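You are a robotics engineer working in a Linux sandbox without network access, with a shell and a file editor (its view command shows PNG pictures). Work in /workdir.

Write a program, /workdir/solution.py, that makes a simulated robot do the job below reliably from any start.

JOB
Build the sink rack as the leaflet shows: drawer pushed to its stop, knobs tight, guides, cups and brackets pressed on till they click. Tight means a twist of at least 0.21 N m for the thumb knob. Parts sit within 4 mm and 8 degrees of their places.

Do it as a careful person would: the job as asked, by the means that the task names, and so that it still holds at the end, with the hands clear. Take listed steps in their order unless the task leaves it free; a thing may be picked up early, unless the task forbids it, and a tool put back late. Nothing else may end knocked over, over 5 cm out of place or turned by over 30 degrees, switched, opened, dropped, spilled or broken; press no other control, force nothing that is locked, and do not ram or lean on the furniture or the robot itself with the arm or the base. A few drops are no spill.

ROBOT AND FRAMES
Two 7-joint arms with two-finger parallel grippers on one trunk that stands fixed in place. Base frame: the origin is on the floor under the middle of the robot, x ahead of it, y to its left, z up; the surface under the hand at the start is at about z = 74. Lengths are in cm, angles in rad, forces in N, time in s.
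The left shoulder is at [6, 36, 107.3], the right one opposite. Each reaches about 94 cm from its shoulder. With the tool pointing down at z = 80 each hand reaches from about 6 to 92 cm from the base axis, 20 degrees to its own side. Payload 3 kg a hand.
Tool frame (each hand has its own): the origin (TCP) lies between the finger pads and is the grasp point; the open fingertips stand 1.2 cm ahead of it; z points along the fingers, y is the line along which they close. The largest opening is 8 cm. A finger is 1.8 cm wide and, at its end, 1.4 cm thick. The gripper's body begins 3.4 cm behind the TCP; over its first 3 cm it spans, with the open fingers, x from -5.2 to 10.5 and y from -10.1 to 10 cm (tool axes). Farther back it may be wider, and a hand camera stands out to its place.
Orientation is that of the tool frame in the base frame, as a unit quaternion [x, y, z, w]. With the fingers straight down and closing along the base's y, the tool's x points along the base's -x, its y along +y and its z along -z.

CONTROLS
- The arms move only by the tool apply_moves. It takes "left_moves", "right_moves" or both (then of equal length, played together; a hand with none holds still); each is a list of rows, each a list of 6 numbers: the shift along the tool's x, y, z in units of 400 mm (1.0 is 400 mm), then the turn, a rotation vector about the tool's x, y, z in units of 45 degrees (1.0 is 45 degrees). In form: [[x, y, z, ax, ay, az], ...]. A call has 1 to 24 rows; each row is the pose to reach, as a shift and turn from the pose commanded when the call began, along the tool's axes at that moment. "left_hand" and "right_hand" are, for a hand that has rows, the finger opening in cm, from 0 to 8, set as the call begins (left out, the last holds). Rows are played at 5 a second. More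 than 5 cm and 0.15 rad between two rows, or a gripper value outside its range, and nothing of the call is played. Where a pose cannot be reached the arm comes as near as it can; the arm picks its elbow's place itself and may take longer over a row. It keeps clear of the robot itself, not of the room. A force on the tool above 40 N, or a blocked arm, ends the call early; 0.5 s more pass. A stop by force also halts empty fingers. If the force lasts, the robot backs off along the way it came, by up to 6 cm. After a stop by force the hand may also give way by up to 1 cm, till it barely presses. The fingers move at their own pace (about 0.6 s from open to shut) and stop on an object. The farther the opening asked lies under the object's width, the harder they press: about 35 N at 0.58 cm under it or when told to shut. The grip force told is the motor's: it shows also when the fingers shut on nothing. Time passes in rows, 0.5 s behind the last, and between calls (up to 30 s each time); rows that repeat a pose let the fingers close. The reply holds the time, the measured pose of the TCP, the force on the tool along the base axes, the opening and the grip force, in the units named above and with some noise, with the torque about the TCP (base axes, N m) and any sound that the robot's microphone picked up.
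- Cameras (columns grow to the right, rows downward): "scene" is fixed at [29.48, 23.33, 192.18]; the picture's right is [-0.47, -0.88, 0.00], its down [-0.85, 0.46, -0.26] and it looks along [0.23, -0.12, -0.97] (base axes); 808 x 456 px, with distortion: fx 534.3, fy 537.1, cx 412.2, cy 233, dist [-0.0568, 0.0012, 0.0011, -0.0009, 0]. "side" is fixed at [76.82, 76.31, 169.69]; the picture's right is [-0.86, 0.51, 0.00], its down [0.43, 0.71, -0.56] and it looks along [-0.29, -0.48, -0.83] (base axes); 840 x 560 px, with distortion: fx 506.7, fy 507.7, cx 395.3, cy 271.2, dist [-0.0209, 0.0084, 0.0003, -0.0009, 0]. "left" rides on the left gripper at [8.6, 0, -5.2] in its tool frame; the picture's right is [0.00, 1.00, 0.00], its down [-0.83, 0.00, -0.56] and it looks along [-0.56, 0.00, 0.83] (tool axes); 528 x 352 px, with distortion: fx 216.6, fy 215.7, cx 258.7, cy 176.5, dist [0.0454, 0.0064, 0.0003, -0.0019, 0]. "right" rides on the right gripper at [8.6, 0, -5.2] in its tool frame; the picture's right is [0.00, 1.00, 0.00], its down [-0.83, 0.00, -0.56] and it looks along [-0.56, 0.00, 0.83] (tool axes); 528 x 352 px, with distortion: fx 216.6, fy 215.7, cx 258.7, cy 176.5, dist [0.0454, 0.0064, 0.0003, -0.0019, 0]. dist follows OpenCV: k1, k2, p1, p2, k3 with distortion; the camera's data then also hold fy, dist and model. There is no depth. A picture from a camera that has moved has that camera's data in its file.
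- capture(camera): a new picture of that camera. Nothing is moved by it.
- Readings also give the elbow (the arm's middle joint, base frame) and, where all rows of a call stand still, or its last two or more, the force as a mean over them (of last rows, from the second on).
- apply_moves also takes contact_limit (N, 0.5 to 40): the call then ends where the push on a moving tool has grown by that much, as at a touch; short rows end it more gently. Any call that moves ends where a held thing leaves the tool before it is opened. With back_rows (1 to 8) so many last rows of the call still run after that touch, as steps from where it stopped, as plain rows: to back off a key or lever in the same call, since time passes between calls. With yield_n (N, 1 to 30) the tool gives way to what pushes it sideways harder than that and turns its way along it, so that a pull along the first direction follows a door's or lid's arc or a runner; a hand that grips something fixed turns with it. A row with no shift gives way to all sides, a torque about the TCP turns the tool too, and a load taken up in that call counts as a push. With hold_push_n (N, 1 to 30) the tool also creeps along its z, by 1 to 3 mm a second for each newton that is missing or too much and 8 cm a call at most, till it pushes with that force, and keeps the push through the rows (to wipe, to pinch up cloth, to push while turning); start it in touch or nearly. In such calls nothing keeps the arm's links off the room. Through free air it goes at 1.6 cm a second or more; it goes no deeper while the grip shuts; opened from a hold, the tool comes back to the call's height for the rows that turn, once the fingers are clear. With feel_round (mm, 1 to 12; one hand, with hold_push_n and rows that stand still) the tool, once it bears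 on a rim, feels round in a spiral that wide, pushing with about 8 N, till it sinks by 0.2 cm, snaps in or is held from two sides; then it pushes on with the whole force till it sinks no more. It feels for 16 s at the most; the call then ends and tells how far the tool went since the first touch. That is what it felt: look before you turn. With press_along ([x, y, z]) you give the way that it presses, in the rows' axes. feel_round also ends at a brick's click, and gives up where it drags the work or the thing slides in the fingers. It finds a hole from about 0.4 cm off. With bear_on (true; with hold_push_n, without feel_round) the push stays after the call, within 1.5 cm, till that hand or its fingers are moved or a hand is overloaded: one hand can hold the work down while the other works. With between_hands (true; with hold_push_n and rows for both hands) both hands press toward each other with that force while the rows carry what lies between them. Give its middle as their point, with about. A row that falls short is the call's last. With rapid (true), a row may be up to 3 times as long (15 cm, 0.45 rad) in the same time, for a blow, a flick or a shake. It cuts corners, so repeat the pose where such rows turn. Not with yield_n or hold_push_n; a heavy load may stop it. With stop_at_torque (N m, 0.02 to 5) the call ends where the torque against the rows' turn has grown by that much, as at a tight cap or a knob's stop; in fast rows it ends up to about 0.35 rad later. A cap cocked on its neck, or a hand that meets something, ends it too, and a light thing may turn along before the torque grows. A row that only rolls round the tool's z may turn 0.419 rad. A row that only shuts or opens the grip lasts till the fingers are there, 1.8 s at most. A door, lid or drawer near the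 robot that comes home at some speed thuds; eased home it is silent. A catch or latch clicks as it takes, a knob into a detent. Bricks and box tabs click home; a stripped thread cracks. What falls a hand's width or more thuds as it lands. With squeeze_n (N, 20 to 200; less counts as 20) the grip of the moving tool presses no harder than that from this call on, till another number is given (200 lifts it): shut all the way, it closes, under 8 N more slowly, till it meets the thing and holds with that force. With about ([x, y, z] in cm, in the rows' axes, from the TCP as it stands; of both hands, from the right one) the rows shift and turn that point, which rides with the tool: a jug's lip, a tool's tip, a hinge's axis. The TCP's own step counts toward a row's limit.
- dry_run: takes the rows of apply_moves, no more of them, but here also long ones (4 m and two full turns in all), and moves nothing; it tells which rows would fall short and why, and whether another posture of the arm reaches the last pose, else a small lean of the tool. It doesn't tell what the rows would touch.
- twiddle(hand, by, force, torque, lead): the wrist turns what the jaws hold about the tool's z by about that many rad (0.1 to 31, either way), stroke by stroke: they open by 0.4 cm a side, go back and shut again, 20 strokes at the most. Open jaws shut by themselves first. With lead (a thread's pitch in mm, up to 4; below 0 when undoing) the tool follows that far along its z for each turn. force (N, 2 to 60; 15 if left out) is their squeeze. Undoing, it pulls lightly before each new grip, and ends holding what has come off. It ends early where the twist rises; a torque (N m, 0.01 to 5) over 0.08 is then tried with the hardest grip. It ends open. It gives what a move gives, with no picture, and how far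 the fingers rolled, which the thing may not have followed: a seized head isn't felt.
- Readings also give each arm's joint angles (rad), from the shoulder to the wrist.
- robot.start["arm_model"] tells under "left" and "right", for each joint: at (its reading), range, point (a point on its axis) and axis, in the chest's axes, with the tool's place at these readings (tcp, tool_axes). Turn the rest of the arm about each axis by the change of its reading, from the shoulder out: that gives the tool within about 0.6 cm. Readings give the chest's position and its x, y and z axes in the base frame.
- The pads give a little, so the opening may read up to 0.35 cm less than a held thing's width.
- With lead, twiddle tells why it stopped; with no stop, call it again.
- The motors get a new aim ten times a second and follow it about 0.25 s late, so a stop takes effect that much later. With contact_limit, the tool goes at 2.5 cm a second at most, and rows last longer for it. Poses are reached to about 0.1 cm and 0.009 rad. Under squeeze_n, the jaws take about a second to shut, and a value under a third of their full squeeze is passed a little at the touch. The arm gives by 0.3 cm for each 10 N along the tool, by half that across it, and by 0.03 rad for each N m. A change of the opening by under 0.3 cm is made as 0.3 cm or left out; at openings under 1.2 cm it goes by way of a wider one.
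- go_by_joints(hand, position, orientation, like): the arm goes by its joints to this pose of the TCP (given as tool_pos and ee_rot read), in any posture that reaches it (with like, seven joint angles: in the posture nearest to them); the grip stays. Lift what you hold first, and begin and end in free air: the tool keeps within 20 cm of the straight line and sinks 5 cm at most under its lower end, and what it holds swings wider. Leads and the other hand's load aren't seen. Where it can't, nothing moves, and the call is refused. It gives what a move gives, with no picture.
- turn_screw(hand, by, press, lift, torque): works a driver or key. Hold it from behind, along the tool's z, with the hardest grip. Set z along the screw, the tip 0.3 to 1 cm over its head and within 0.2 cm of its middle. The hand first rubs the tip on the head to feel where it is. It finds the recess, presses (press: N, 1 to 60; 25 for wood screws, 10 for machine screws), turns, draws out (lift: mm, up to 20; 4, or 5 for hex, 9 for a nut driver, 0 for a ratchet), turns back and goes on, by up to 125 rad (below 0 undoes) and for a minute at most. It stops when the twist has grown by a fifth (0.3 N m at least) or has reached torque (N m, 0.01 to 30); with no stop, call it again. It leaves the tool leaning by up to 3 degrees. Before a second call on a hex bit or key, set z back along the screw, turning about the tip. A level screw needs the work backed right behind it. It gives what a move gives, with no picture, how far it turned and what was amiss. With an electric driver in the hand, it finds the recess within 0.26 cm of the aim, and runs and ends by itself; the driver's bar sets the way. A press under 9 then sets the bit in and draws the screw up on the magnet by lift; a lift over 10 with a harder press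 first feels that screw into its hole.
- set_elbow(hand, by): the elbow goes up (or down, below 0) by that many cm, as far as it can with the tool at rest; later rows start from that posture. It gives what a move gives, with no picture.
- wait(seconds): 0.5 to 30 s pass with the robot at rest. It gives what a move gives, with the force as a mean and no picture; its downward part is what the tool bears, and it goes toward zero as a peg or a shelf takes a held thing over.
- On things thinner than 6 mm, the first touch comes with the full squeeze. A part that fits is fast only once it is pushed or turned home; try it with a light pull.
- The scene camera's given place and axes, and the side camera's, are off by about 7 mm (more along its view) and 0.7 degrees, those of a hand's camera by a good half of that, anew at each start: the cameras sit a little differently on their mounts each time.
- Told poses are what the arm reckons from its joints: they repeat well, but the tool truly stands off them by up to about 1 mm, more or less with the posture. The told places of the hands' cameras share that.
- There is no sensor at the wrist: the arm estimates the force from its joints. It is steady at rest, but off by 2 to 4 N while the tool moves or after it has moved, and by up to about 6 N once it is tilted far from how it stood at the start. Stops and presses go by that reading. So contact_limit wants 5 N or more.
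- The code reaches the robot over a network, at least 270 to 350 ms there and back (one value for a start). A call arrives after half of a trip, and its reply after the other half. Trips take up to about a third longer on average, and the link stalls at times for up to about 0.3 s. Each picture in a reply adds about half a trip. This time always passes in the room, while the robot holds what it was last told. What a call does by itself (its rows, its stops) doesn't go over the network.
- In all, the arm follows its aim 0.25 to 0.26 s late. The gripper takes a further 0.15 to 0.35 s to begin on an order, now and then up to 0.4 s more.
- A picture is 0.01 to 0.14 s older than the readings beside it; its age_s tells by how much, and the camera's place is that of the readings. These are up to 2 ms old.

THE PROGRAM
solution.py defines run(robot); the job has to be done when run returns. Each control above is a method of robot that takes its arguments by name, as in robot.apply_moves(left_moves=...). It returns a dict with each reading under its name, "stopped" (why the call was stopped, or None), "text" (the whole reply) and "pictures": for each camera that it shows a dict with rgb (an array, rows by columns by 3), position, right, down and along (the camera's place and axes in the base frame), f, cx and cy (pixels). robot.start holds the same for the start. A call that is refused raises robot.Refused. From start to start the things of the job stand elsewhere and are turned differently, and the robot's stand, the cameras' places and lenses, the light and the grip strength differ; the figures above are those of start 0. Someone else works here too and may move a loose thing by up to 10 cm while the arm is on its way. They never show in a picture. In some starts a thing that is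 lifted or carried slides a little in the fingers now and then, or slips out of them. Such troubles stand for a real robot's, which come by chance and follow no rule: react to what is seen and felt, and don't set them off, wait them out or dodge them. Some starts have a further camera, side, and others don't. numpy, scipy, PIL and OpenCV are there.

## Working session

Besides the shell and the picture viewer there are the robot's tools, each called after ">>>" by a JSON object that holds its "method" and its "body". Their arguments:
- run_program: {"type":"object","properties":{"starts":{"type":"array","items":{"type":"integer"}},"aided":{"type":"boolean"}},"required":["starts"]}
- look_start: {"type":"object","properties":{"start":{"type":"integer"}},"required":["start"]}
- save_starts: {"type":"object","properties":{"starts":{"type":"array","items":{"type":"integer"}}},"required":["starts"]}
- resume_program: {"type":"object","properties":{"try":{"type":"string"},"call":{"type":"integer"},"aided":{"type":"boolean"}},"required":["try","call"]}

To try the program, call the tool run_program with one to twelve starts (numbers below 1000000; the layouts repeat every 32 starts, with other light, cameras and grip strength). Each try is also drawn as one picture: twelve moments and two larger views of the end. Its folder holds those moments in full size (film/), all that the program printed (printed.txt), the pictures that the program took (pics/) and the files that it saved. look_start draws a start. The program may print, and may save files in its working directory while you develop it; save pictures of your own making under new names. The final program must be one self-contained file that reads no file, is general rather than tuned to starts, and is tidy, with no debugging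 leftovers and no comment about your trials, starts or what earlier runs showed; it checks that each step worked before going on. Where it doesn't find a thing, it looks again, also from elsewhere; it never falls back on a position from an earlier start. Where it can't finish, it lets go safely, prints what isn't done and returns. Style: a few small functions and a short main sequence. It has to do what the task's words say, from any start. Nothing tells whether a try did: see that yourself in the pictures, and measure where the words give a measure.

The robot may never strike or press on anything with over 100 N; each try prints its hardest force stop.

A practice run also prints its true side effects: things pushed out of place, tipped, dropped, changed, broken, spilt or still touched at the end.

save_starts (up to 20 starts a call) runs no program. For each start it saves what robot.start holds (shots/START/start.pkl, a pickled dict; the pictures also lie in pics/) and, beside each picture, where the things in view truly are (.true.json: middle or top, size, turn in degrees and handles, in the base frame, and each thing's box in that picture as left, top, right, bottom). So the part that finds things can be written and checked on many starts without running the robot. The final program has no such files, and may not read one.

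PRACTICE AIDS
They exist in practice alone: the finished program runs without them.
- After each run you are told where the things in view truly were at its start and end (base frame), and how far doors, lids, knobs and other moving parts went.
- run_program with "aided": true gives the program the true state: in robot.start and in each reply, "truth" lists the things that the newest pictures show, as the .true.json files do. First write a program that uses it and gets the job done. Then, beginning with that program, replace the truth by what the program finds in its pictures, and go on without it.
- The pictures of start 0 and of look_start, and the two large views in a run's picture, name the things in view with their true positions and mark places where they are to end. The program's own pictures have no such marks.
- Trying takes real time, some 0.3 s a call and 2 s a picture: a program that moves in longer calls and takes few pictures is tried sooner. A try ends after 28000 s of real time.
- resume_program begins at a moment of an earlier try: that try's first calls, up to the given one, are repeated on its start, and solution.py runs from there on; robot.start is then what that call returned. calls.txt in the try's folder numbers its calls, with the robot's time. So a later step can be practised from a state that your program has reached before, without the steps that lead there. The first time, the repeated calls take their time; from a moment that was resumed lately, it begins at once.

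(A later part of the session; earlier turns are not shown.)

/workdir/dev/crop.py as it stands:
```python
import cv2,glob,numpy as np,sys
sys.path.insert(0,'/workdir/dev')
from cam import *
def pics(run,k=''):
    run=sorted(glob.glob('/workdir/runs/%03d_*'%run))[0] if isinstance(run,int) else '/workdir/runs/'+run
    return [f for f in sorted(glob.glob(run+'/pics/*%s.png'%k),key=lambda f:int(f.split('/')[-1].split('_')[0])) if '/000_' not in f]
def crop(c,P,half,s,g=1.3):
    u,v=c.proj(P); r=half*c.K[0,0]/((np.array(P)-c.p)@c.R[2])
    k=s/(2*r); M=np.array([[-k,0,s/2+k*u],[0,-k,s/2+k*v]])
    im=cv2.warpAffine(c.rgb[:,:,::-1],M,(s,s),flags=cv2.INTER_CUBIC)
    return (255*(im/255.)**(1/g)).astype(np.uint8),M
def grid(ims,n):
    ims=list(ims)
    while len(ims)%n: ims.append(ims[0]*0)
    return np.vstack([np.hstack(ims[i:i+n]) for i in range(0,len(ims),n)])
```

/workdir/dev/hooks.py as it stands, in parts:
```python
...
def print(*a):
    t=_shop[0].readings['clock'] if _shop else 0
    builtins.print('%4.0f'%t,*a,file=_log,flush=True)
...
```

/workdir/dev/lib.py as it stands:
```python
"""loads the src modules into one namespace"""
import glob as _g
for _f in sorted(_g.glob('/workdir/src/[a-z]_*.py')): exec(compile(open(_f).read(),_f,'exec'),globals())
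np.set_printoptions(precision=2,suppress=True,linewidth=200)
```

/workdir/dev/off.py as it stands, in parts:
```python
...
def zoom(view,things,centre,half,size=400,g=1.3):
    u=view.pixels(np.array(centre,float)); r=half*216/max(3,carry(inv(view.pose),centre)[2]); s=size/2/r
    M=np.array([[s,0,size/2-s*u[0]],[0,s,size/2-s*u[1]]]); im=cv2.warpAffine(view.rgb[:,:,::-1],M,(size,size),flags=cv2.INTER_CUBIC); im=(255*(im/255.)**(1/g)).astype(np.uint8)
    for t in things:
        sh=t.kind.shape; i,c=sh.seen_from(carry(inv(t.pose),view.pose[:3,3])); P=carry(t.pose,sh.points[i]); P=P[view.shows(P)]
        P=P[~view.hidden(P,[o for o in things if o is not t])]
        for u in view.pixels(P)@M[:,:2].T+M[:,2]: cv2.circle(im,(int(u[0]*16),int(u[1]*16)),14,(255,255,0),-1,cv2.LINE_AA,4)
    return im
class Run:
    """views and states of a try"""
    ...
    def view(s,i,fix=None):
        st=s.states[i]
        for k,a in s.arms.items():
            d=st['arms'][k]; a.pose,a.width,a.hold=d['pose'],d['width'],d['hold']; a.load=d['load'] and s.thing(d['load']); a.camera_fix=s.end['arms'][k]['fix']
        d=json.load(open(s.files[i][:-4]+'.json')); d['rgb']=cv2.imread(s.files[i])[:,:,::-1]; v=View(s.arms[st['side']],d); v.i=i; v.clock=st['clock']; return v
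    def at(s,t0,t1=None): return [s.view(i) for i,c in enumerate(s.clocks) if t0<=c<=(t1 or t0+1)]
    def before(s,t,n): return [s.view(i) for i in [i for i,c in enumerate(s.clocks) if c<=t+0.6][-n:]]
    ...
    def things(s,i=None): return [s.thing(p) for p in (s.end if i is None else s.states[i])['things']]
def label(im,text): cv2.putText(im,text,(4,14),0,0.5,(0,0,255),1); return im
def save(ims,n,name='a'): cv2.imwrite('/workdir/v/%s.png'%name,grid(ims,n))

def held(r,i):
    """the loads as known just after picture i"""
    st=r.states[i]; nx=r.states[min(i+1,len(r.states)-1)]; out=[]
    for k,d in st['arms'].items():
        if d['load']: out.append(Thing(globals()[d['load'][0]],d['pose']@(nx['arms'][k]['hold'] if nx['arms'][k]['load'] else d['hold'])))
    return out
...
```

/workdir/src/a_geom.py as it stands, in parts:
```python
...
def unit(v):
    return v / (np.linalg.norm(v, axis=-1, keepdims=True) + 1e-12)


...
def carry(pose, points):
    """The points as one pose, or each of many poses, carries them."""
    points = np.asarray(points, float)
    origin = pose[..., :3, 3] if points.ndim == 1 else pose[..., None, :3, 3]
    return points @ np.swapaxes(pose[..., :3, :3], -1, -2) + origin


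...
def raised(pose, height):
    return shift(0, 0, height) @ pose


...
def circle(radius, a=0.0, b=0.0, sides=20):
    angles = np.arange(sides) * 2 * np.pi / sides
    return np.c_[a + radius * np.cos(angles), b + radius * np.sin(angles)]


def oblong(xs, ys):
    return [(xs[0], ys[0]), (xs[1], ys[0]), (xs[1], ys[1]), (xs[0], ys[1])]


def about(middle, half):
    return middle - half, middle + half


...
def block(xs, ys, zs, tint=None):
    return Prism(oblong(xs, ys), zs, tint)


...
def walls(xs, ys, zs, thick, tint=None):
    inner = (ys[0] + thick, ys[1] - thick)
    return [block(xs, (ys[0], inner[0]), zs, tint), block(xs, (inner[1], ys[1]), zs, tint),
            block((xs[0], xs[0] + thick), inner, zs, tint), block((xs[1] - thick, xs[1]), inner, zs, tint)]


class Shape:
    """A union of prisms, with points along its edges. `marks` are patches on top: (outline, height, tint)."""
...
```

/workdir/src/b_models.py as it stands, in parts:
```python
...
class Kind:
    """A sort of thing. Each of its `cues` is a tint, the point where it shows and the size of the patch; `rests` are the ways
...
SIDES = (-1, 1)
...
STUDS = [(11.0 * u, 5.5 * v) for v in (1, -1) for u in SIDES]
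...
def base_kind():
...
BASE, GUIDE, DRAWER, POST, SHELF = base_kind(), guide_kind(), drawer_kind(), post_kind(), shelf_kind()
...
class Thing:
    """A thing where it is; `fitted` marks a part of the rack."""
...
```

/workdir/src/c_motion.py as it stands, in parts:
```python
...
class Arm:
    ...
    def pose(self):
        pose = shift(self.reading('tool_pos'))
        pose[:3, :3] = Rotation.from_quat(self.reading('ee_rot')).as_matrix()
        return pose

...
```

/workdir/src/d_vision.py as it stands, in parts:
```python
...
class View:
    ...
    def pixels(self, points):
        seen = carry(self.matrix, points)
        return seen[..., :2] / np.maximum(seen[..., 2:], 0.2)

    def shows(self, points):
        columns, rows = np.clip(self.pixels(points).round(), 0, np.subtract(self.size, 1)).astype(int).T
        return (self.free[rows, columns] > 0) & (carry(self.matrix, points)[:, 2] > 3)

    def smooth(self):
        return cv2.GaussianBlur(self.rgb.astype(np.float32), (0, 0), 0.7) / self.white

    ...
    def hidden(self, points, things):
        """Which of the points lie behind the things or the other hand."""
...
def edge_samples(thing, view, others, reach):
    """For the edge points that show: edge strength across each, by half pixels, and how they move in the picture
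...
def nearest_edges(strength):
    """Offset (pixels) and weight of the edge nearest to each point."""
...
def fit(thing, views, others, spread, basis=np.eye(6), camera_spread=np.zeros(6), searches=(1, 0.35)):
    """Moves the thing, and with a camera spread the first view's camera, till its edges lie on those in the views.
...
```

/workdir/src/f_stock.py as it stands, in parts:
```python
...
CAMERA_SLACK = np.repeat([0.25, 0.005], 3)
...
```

View /workdir/v/a.png

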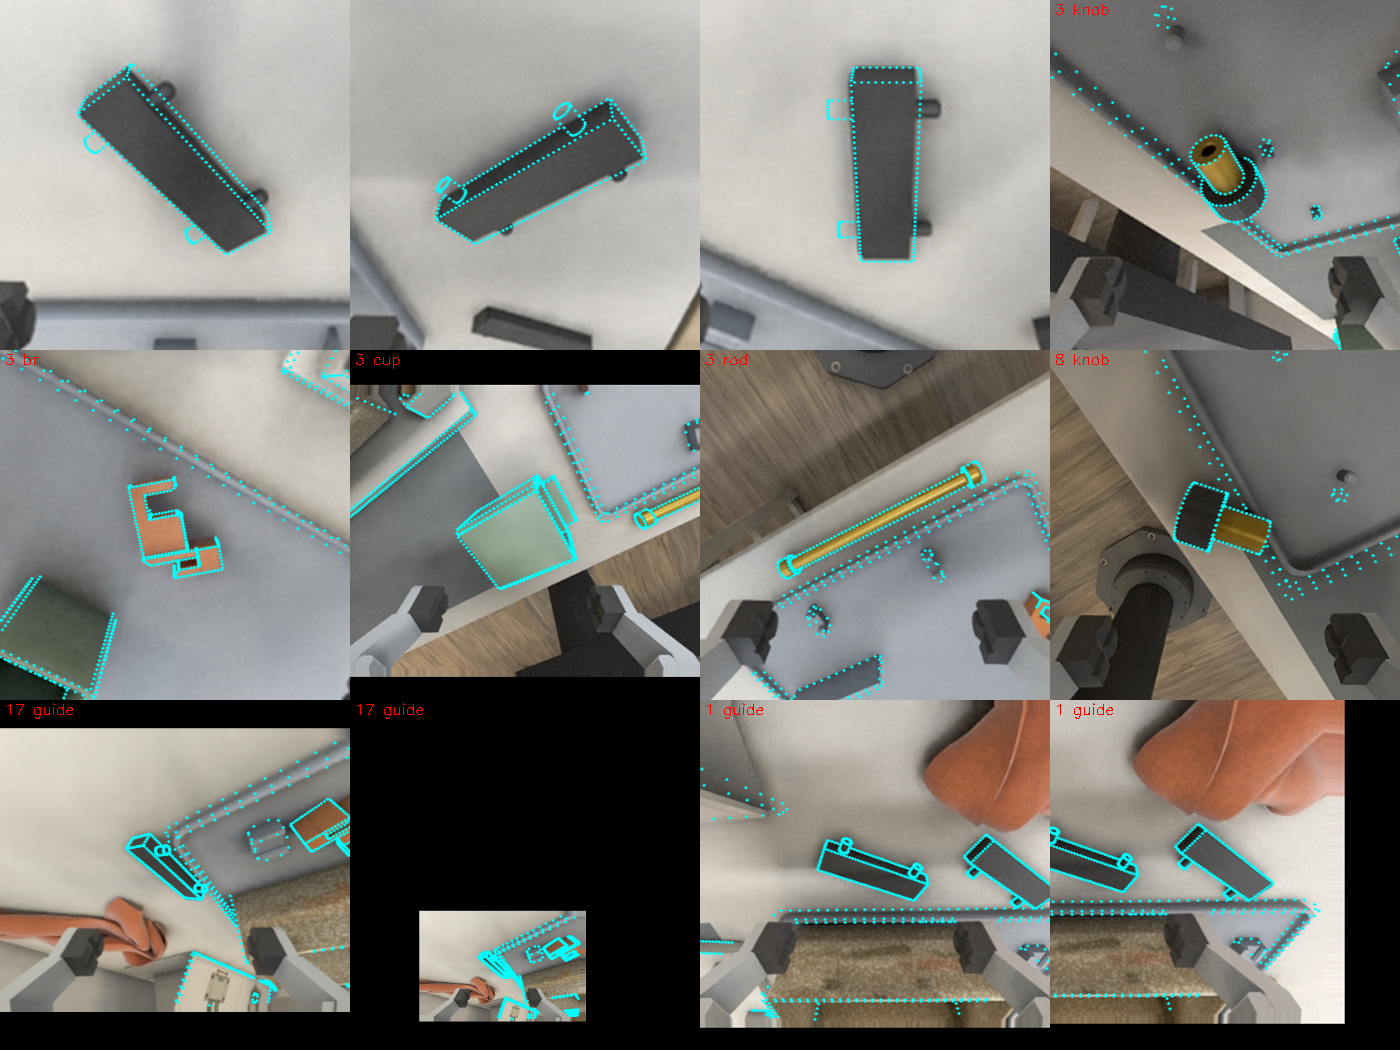

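```bash
cd /workdir/dev; python - <<'E'
from off import *
ims=[]
r=Run(15,3)
for t0,t1,c,h in ((1556,1576,(51.5,14,91),7),(1664,1682,(67,5,90),10)):
  for v in r.at(t0,t1)[-4:]:
    T=r.things(min(v.i+1,len(r.states)-1))
    ims.append(label(zoom(v,[t for t in T if t.kind is SHELF] if len(ims)%4==3 else [],c,h,380,1.2),'%d'%v.clock))
save(ims,4)
E
```

```text
(no output)
```

View /workdir/v/a.png

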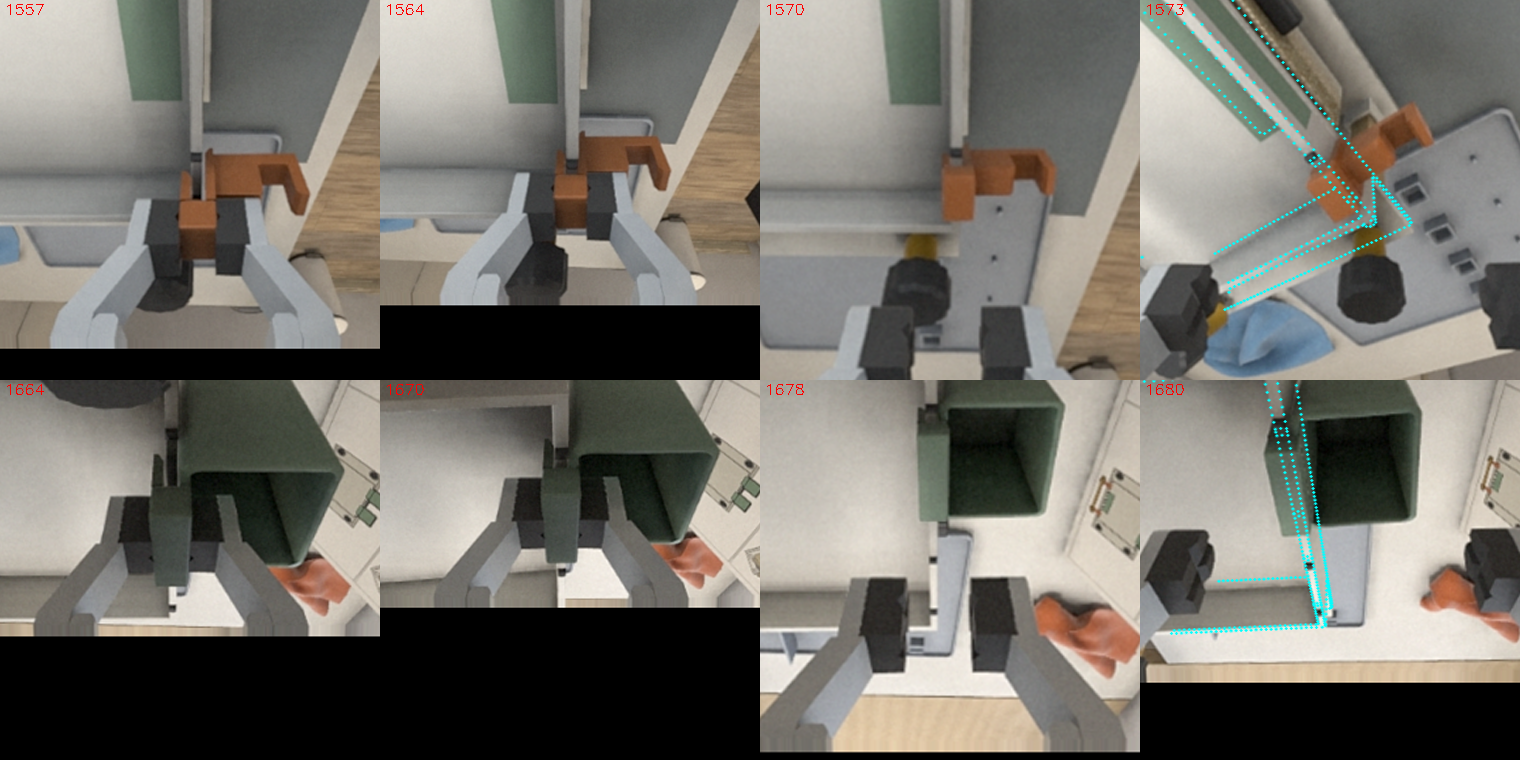

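```bash
cd /workdir/dev; cat > dims.py <<'E'
from off import *
def quality(thing,views,others,only=None):
    tot=0
    for v in views:
        s,m=edge_samples(thing,v,others,3)
        if len(s): tot+=nearest_edges(s)[1].sum()
    return tot
def resid(thing,views,others,sel):
    pass
E
python - <<'E'
from dims import *
import lib; g=vars(lib)
for top in (1.1,1.2,1.3,1.4,1.5):
    g['PLATE_TOP']=top; K=base_kind(); out=[]
    for s in (3,8,5,17):
        r=Run(15,s); V=[r.view(i) for i in range(12,22)]; T=r.things(23); b=Thing(K,T[0].pose); b.pose[2,3]=74
        a=0
        for side in ('left','right'):
            W=[v for v in V if v.arm.side==side]
            for _ in range(2): ag=fit(b,W,T[1:],np.array([.2,.2,.0,.002,.002,.01]),camera_spread=CAMERA_SLACK,searches=(0.35,))
            a+=ag
        out.append((round(a/2,3),round(quality(b,V,T[1:]))))
    print(top,out)
E
python - <<'E'
from off import *
r=Run(15,3); ims=[]
for t in (886,1016,1294,1424,1573,1680):
  for v in r.before(t,1):
    sh=[x for x in r.things(min(v.i+1,len(r.states)-1)) if x.kind is SHELF][0]
    P=carry(sh.pose,[(u*6.15,-7.1,3.5) for u in(-1,1)]+[(u*3.8,7.1,3.5) for u in (-1,1)]); P=P[v.shows(P)]
    p=P[np.linalg.norm(P-v.eye,axis=1).argmin()]; ims.append(label(zoom(v,[],p,3.5,450,1.2),'%d d=%.0f'%(t,np.linalg.norm(p-v.eye))))
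save(ims,3)
E
```

```text
1.1 [(np.float64(0.442), 3566), (np.float64(0.444), 3395), (np.float64(0.415), 3343), (np.float64(0.405), 3032)]
1.2 [(np.float64(0.475), 3875), (np.float64(0.492), 3785), (np.float64(0.444), 3406), (np.float64(0.446), 3326)]
1.3 [(np.float64(0.503), 3722), (np.float64(0.531), 3956), (np.float64(0.484), 3467), (np.float64(0.489), 3386)]
1.4 [(np.float64(0.477), 3702), (np.float64(0.495), 4062), (np.float64(0.488), 3634), (np.float64(0.486), 3394)]
1.5 [(np.float64(0.435), 3637), (np.float64(0.433), 3636), (np.float64(0.468), 3528), (np.float64(0.443), 3389)]
```

View /workdir/v/a.png

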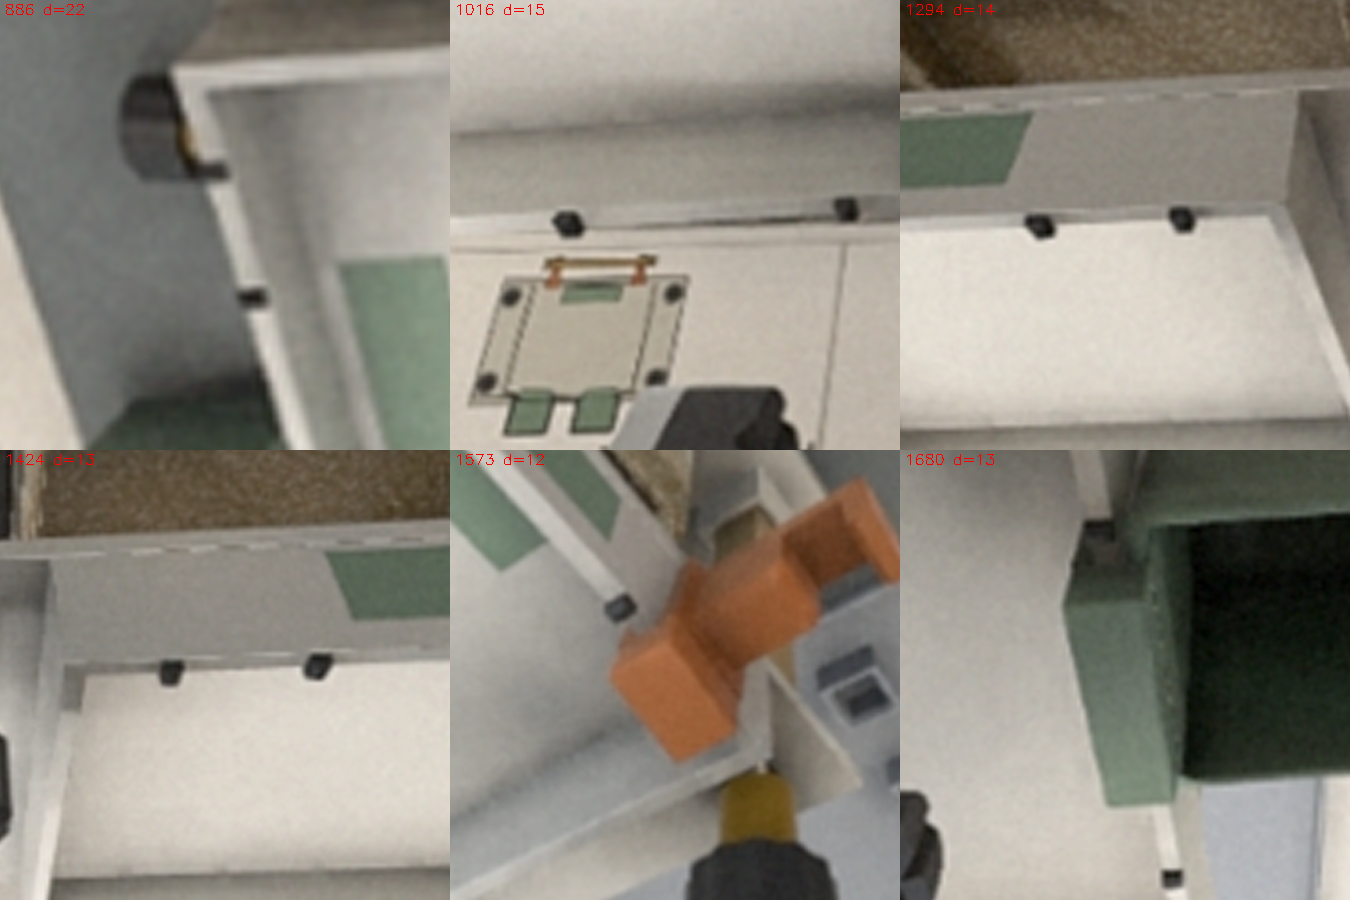

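```bash
cd /workdir/dev; cat > dims2.py <<'E'
from dims import *
P=dict(H=3.2,t=0.35,wu=8.64,wv=7.3,wt=0.39,U=12.5,b0=5.05,b1=7.25,c0=1.63,c1=5.98,rw=0.15,rh=0.3,lu=4,l0=0.8,l1=2.6,f0=-6.5,f1=-4.5,fu=4,hr=.43)
def make(P):
    p=type('P',(),P)
    pieces=[block(about(0,p.U),about(0,p.wv),(0,p.t),'white')]+walls(about(0,p.wu),about(0,p.wv),(p.t,p.H),p.wt,'white')
    for v,us in ((-1,(p.b0,p.b1)),(1,(p.c0,p.c1))):
        pieces+=[block(about(s*u,p.rw),about(v*(p.wv-p.wt/2),p.wt/2),(p.H,p.H+p.rh),'dark') for u in us for s in SIDES]
    pieces+=[block(about(0,p.lu),(-p.wv-.03,-p.wv),(p.l0,p.l1),'green')]
    marks=[(oblong(about(0,p.fu),(p.f0,p.f1)),p.t,'green')]+[(circle(p.hr,u,v,12),p.t,'dark') for u,v in STUDS]
    return Kind('shelf',Shape(pieces,marks,0.15))
groups=[]
for s,ts in ((3,(886,985,1016,1130,1160,1294,1325,1424,1460,1573,1680)),(8,(790,906,938))):
    r=Run(15,s)
    for t in ts:
        V=r.before(t,2); T=r.things(min(V[-1].i+1,len(r.states)-1)); sh=[x for x in T if x.kind is SHELF and x.fitted]
        if not sh: continue
        V=[v for v in V if v.shows(carry(sh[0].pose,sh[0].kind.shape.points)).mean()>0.3]
        for v in V: groups.append(([v],Thing(SHELF,raised(sh[0].pose,87.9-sh[0].pose[2,3])),[x for x in T if x is not sh[0] and x.fitted]))
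def refit_all(K,first=False):
    for V,t,O in groups:
        t.kind=K; fit(t,V,O,np.array([.2,.2,.15,.003,.003,.01]),searches=(1,.35) if first else ())
def total(K):
    tot=0;n=0
    for V,t,O in groups:
        s,m=edge_samples(Thing(K,t.pose),V[0],O,3); 
        if len(s): w=nearest_edges(s)[1]; tot+=w.sum(); n+=len(w)
    return tot-0.15*n
refit_all(make(P),True)
for it in range(3):
    for k in P:
        st=(0.1,0.05,0.03)[it]; ds=np.arange(-3,4)*st if k[0]=='l' and it==0 else np.array([-1,0,1])*st
        q=[total(make({**P,k:P[k]+d})) for d in ds]; P[k]=round(P[k]+ds[int(np.argmax(q))],3)
    refit_all(make(P)); print({k:float(v) for k,v in P.items()},round(max(q)),flush=True)
print(np.array([t.pose[2,3] for V,t,O in groups]))
ims=[]
for V,t,O in groups[::3][:6]: ims.append(zoom(V[0],[t],t.middle,11,500))
save(ims,3)
E
timeout 550 python dims2.py
```

```text
{'H': 3.2, 't': 0.35, 'wu': 8.64, 'wv': 7.3, 'wt': 0.39, 'U': 12.5, 'b0': 4.95, 'b1': 7.15, 'c0': 1.73, 'c1': 6.08, 'rw': 0.05, 'rh': 0.2, 'lu': 4.0, 'l0': 0.5, 'l1': 2.6, 'f0': -6.5, 'f1': -4.5, 'fu': 4.0, 'hr': 0.53} 5875
{'H': 3.2, 't': 0.35, 'wu': 8.64, 'wv': 7.3, 'wt': 0.39, 'U': 12.5, 'b0': 4.9, 'b1': 7.15, 'c0': 1.73, 'c1': 6.08, 'rw': 0.05, 'rh': 0.25, 'lu': 4.0, 'l0': 0.45, 'l1': 2.6, 'f0': -6.5, 'f1': -4.5, 'fu': 4.05, 'hr': 0.48} 6288
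{'H': 3.2, 't': 0.35, 'wu': 8.64, 'wv': 7.3, 'wt': 0.39, 'U': 12.5, 'b0': 4.87, 'b1': 7.12, 'c0': 1.73, 'c1': 6.11, 'rw': 0.05, 'rh': 0.25, 'lu': 4.03, 'l0': 0.42, 'l1': 2.6, 'f0': -6.5, 'f1': -4.53, 'fu': 4.05, 'hr': 0.45} 6484
[87.9  87.72 87.87 87.91 87.68 87.58 87.74 87.65 87.74 87.44 87.73 87.83 87.56 87.87 87.87 87.94 87.73 88.1  87.89 87.44 87.87 87.6 ]
```

View /workdir/v/a.png

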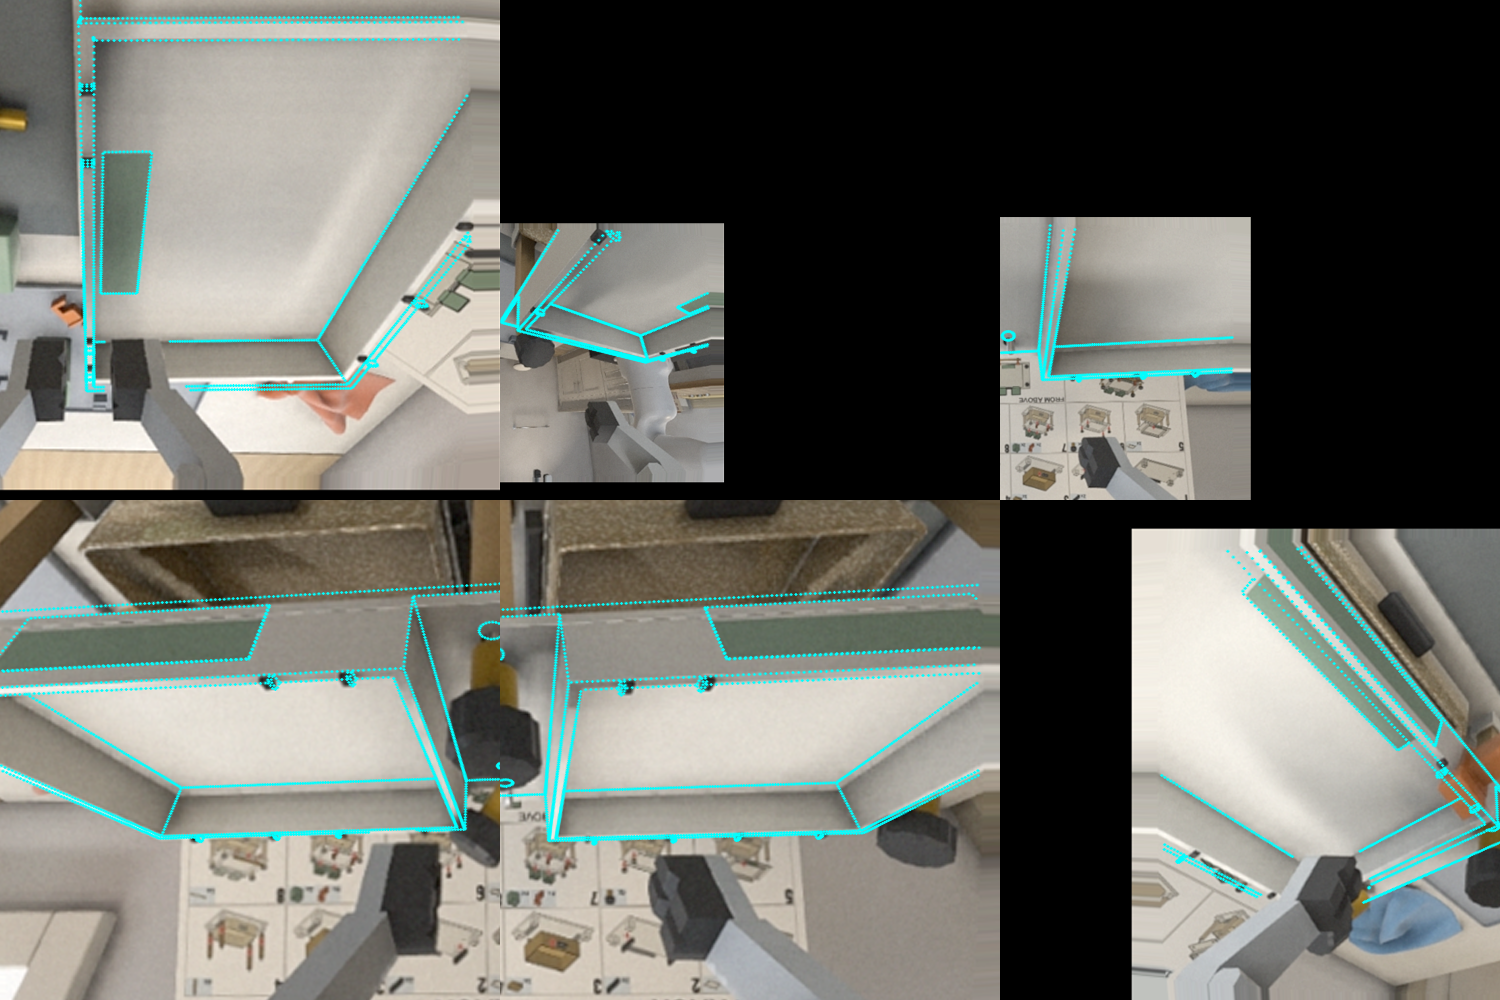

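```bash
cd /workdir/dev; python - <<'E'
s=open('dims2.py').read()
s=s.replace("H=3.2,t=0.35","H=2.9,t=0.4").replace("b0=5.05,b1=7.25,c0=1.63,c1=5.98","b0=4.9,b1=7.1,c0=1.7,c1=6.1").replace("l0=0.8,l1=2.6","l0=0.6,l1=2.3")
s=s.replace("    for k in P:\n","    for k in [k for k in P if k not in ('rw','rh','b0','b1','c0','c1')]:\n").replace("range(3):","range(2):").replace("(0.1,0.05,0.03)","(0.08,0.04)")
s+='''
res={}
for V,t,O in groups:
    v=V[0]; dark=v.smooth()[:,:,1]
    for vv,us in ((-1,(P['b0'],P['b1'])),(1,(P['c0'],P['c1']))):
        for u in us:
            for sg in SIDES:
                p=carry(t.pose,(sg*u,vv*7.1,P['H']+.15))
                if np.linalg.norm(p-v.eye)>17 or not v.shows(p[None])[0] or v.hidden(p[None],O)[0]: continue
                px=v.pixels(p); r=int(0.6*216/np.linalg.norm(p-v.eye))+1; x,y=px.round().astype(int)
                w=dark[max(0,y-r):y+r+1,max(0,x-r):x+r+1]
                if w.shape!=(2*r+1,2*r+1): continue
                m=(w<(w.min()+np.median(w))/2)
                if m[0].any() or m[-1].any() or m[:,0].any() or m[:,-1].any(): continue
                c=np.argwhere(m).mean(0)[::-1]+(x-r,y-r); J=v.pixels(p+t.pose[:3,0]*.1)-px
                res.setdefault(u,[]).append(round(float(sg*((c-px)@J)/(J@J)*.1+u),2))
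print(res)
'''
open('dims2.py','w').write(s)
E
timeout 550 python dims2.py
```

```text
{'H': 2.9, 't': 0.48, 'wu': 8.64, 'wv': 7.3, 'wt': 0.39, 'U': 12.5, 'b0': 4.9, 'b1': 7.1, 'c0': 1.7, 'c1': 6.1, 'rw': 0.15, 'rh': 0.3, 'lu': 4.0, 'l0': 0.68, 'l1': 2.3, 'f0': -6.5, 'f1': -4.5, 'fu': 4.0, 'hr': 0.51} 9442
{'H': 2.9, 't': 0.48, 'wu': 8.64, 'wv': 7.3, 'wt': 0.39, 'U': 12.5, 'b0': 4.9, 'b1': 7.1, 'c0': 1.7, 'c1': 6.1, 'rw': 0.15, 'rh': 0.3, 'lu': 4.0, 'l0': 0.72, 'l1': 2.3, 'f0': -6.5, 'f1': -4.5, 'fu': 4.04, 'hr': 0.47} 10334
[87.77 87.75 87.75 87.75 87.87 87.71 87.83 87.86 87.89 87.78 87.66 87.71 87.77 87.72 87.7  87.71 87.73 87.77 87.75 87.76 87.76 87.81]
{4.9: [4.75, 4.83, 4.71, 4.74, 4.69, 4.71], 7.1: [7.01, 6.99, 7.01, 6.96, 6.97], 6.1: [6.44, 6.52, 6.51, 6.28]}
```

View /workdir/v/a.png

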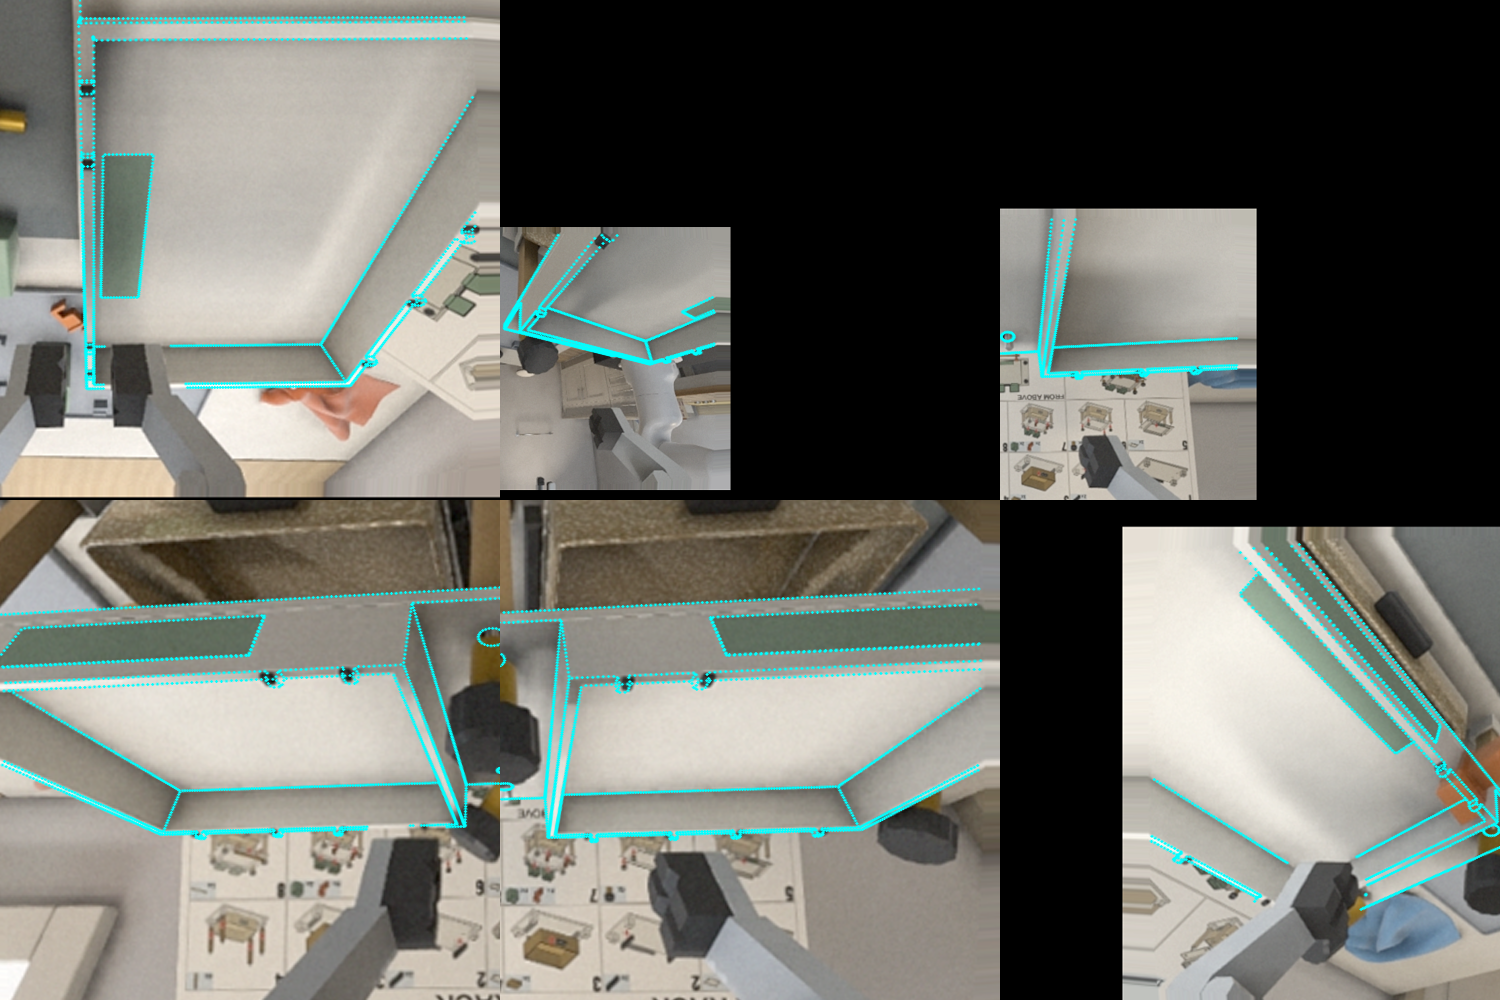

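```bash
cd /workdir/dev; python - <<'E'
s=open('dims2.py').read()
head=s[:s.index('groups=[]')].replace("H=2.9,t=0.4","H=2.8,t=0.4").replace("b0=4.9,b1=7.1,c0=1.7,c1=6.1","b0=4.75,b1=7.0,c0=1.9,c1=6.4").replace("l0=0.6,l1=2.3","l0=0.62,l1=2.2").replace("rh=0.3","rh=0.4").replace("hr=.43","hr=.47")
open('dims3.py','w').write(head+'''
K=make(P); groups=[]
for run,s,t0,t1 in ((15,3,827,1700),(15,8,700,990),(13,5,704,770)):
    r=Run(run,s)
    for v in r.at(t0,t1):
        T=r.things(min(v.i+1,len(r.states)-1)); sh=[x for x in T if x.kind is SHELF]
        if not sh or np.linalg.norm(sh[0].middle-v.eye)>27: continue
        t=Thing(K,raised(sh[0].pose,(87.85 if sh[0].fitted else 74.4)-sh[0].pose[2,3]))
        if v.shows(carry(t.pose,K.shape.points)).mean()<0.45: continue
        O=[x for x in T if x is not sh[0]]+held(r,v.i)
        a=fit(t,[v],O,np.array([.2,.2,.1,.003,.003,.01]))
        if a>0.4: groups.append(([v],t,O,a))
print(len(groups),np.mean([g[3] for g in groups]),np.array([g[1].pose[2,3] for g in groups]))
res={}; ims=[]
for V,t,O,a in groups:
    v=V[0]; dark=cv2.resize(v.smooth()[:,:,1],None,fx=3,fy=3,interpolation=cv2.INTER_CUBIC)
    for vv,us in ((-1,(P['b0'],P['b1'])),(1,(P['c0'],P['c1']))):
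        for u in us:
            for sg in SIDES:
                p=carry(t.pose,(sg*u,vv*7.1,P['H']+.2))
                if np.linalg.norm(p-v.eye)>22 or not v.shows(p[None])[0] or v.hidden(p[None],O)[0]: continue
                px=(v.pixels(p)+.5)*3-.5; r=int(0.75*648/np.linalg.norm(p-v.eye))+1; x,y=px.round().astype(int)
                w=dark[max(0,y-r):y+r+1,max(0,x-r):x+r+1]
                if w.shape!=(2*r+1,2*r+1): continue
                m=(w<(w.min()+np.median(w))/2)
                if m[0].any() or m[-1].any() or m[:,0].any() or m[:,-1].any(): continue
                c=np.argwhere(m).mean(0)[::-1]+(x-r,y-r); J=(v.pixels(p+t.pose[:3,0]*.1)+.5)*3-.5-px
                along=abs(unit(p-v.eye)@t.pose[:3,0])
                if along<0.6:
                    res.setdefault(u,[]).append(round(float(sg*((c-px)@J)/(J@J)*.1+u),2))
                    if np.linalg.norm(p-v.eye)<14: ims.append(zoom(v,[t],p,1,200))
for k,v in res.items(): print(k,np.median(v),v)
save(ims[:12],6)
''')
E
timeout 550 python dims3.py
```

```text
36 0.5083429671452252 [74.3  74.35 87.85 87.85 87.83 87.87 87.87 87.88 87.85 87.88 87.84 87.78 87.8  87.81 87.81 87.82 87.81 87.87 87.86 87.83 87.83 87.85 87.83 87.87 87.86 87.87 87.83 87.86 87.86 87.86 87.85 74.33 74.28
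 74.26 74.29 74.32]
4.75 4.74 [4.68, 4.65, 4.75, 4.75, 4.75, 4.78, 4.71, 4.72, 4.74, 4.74, 4.71]
7.0 7.02 [7.0, 7.03, 7.02, 7.03, 6.98, 6.99, 7.0, 7.05, 7.03]
1.9 1.92 [2.02, 1.82]
6.4 6.515 [6.51, 6.52]
```

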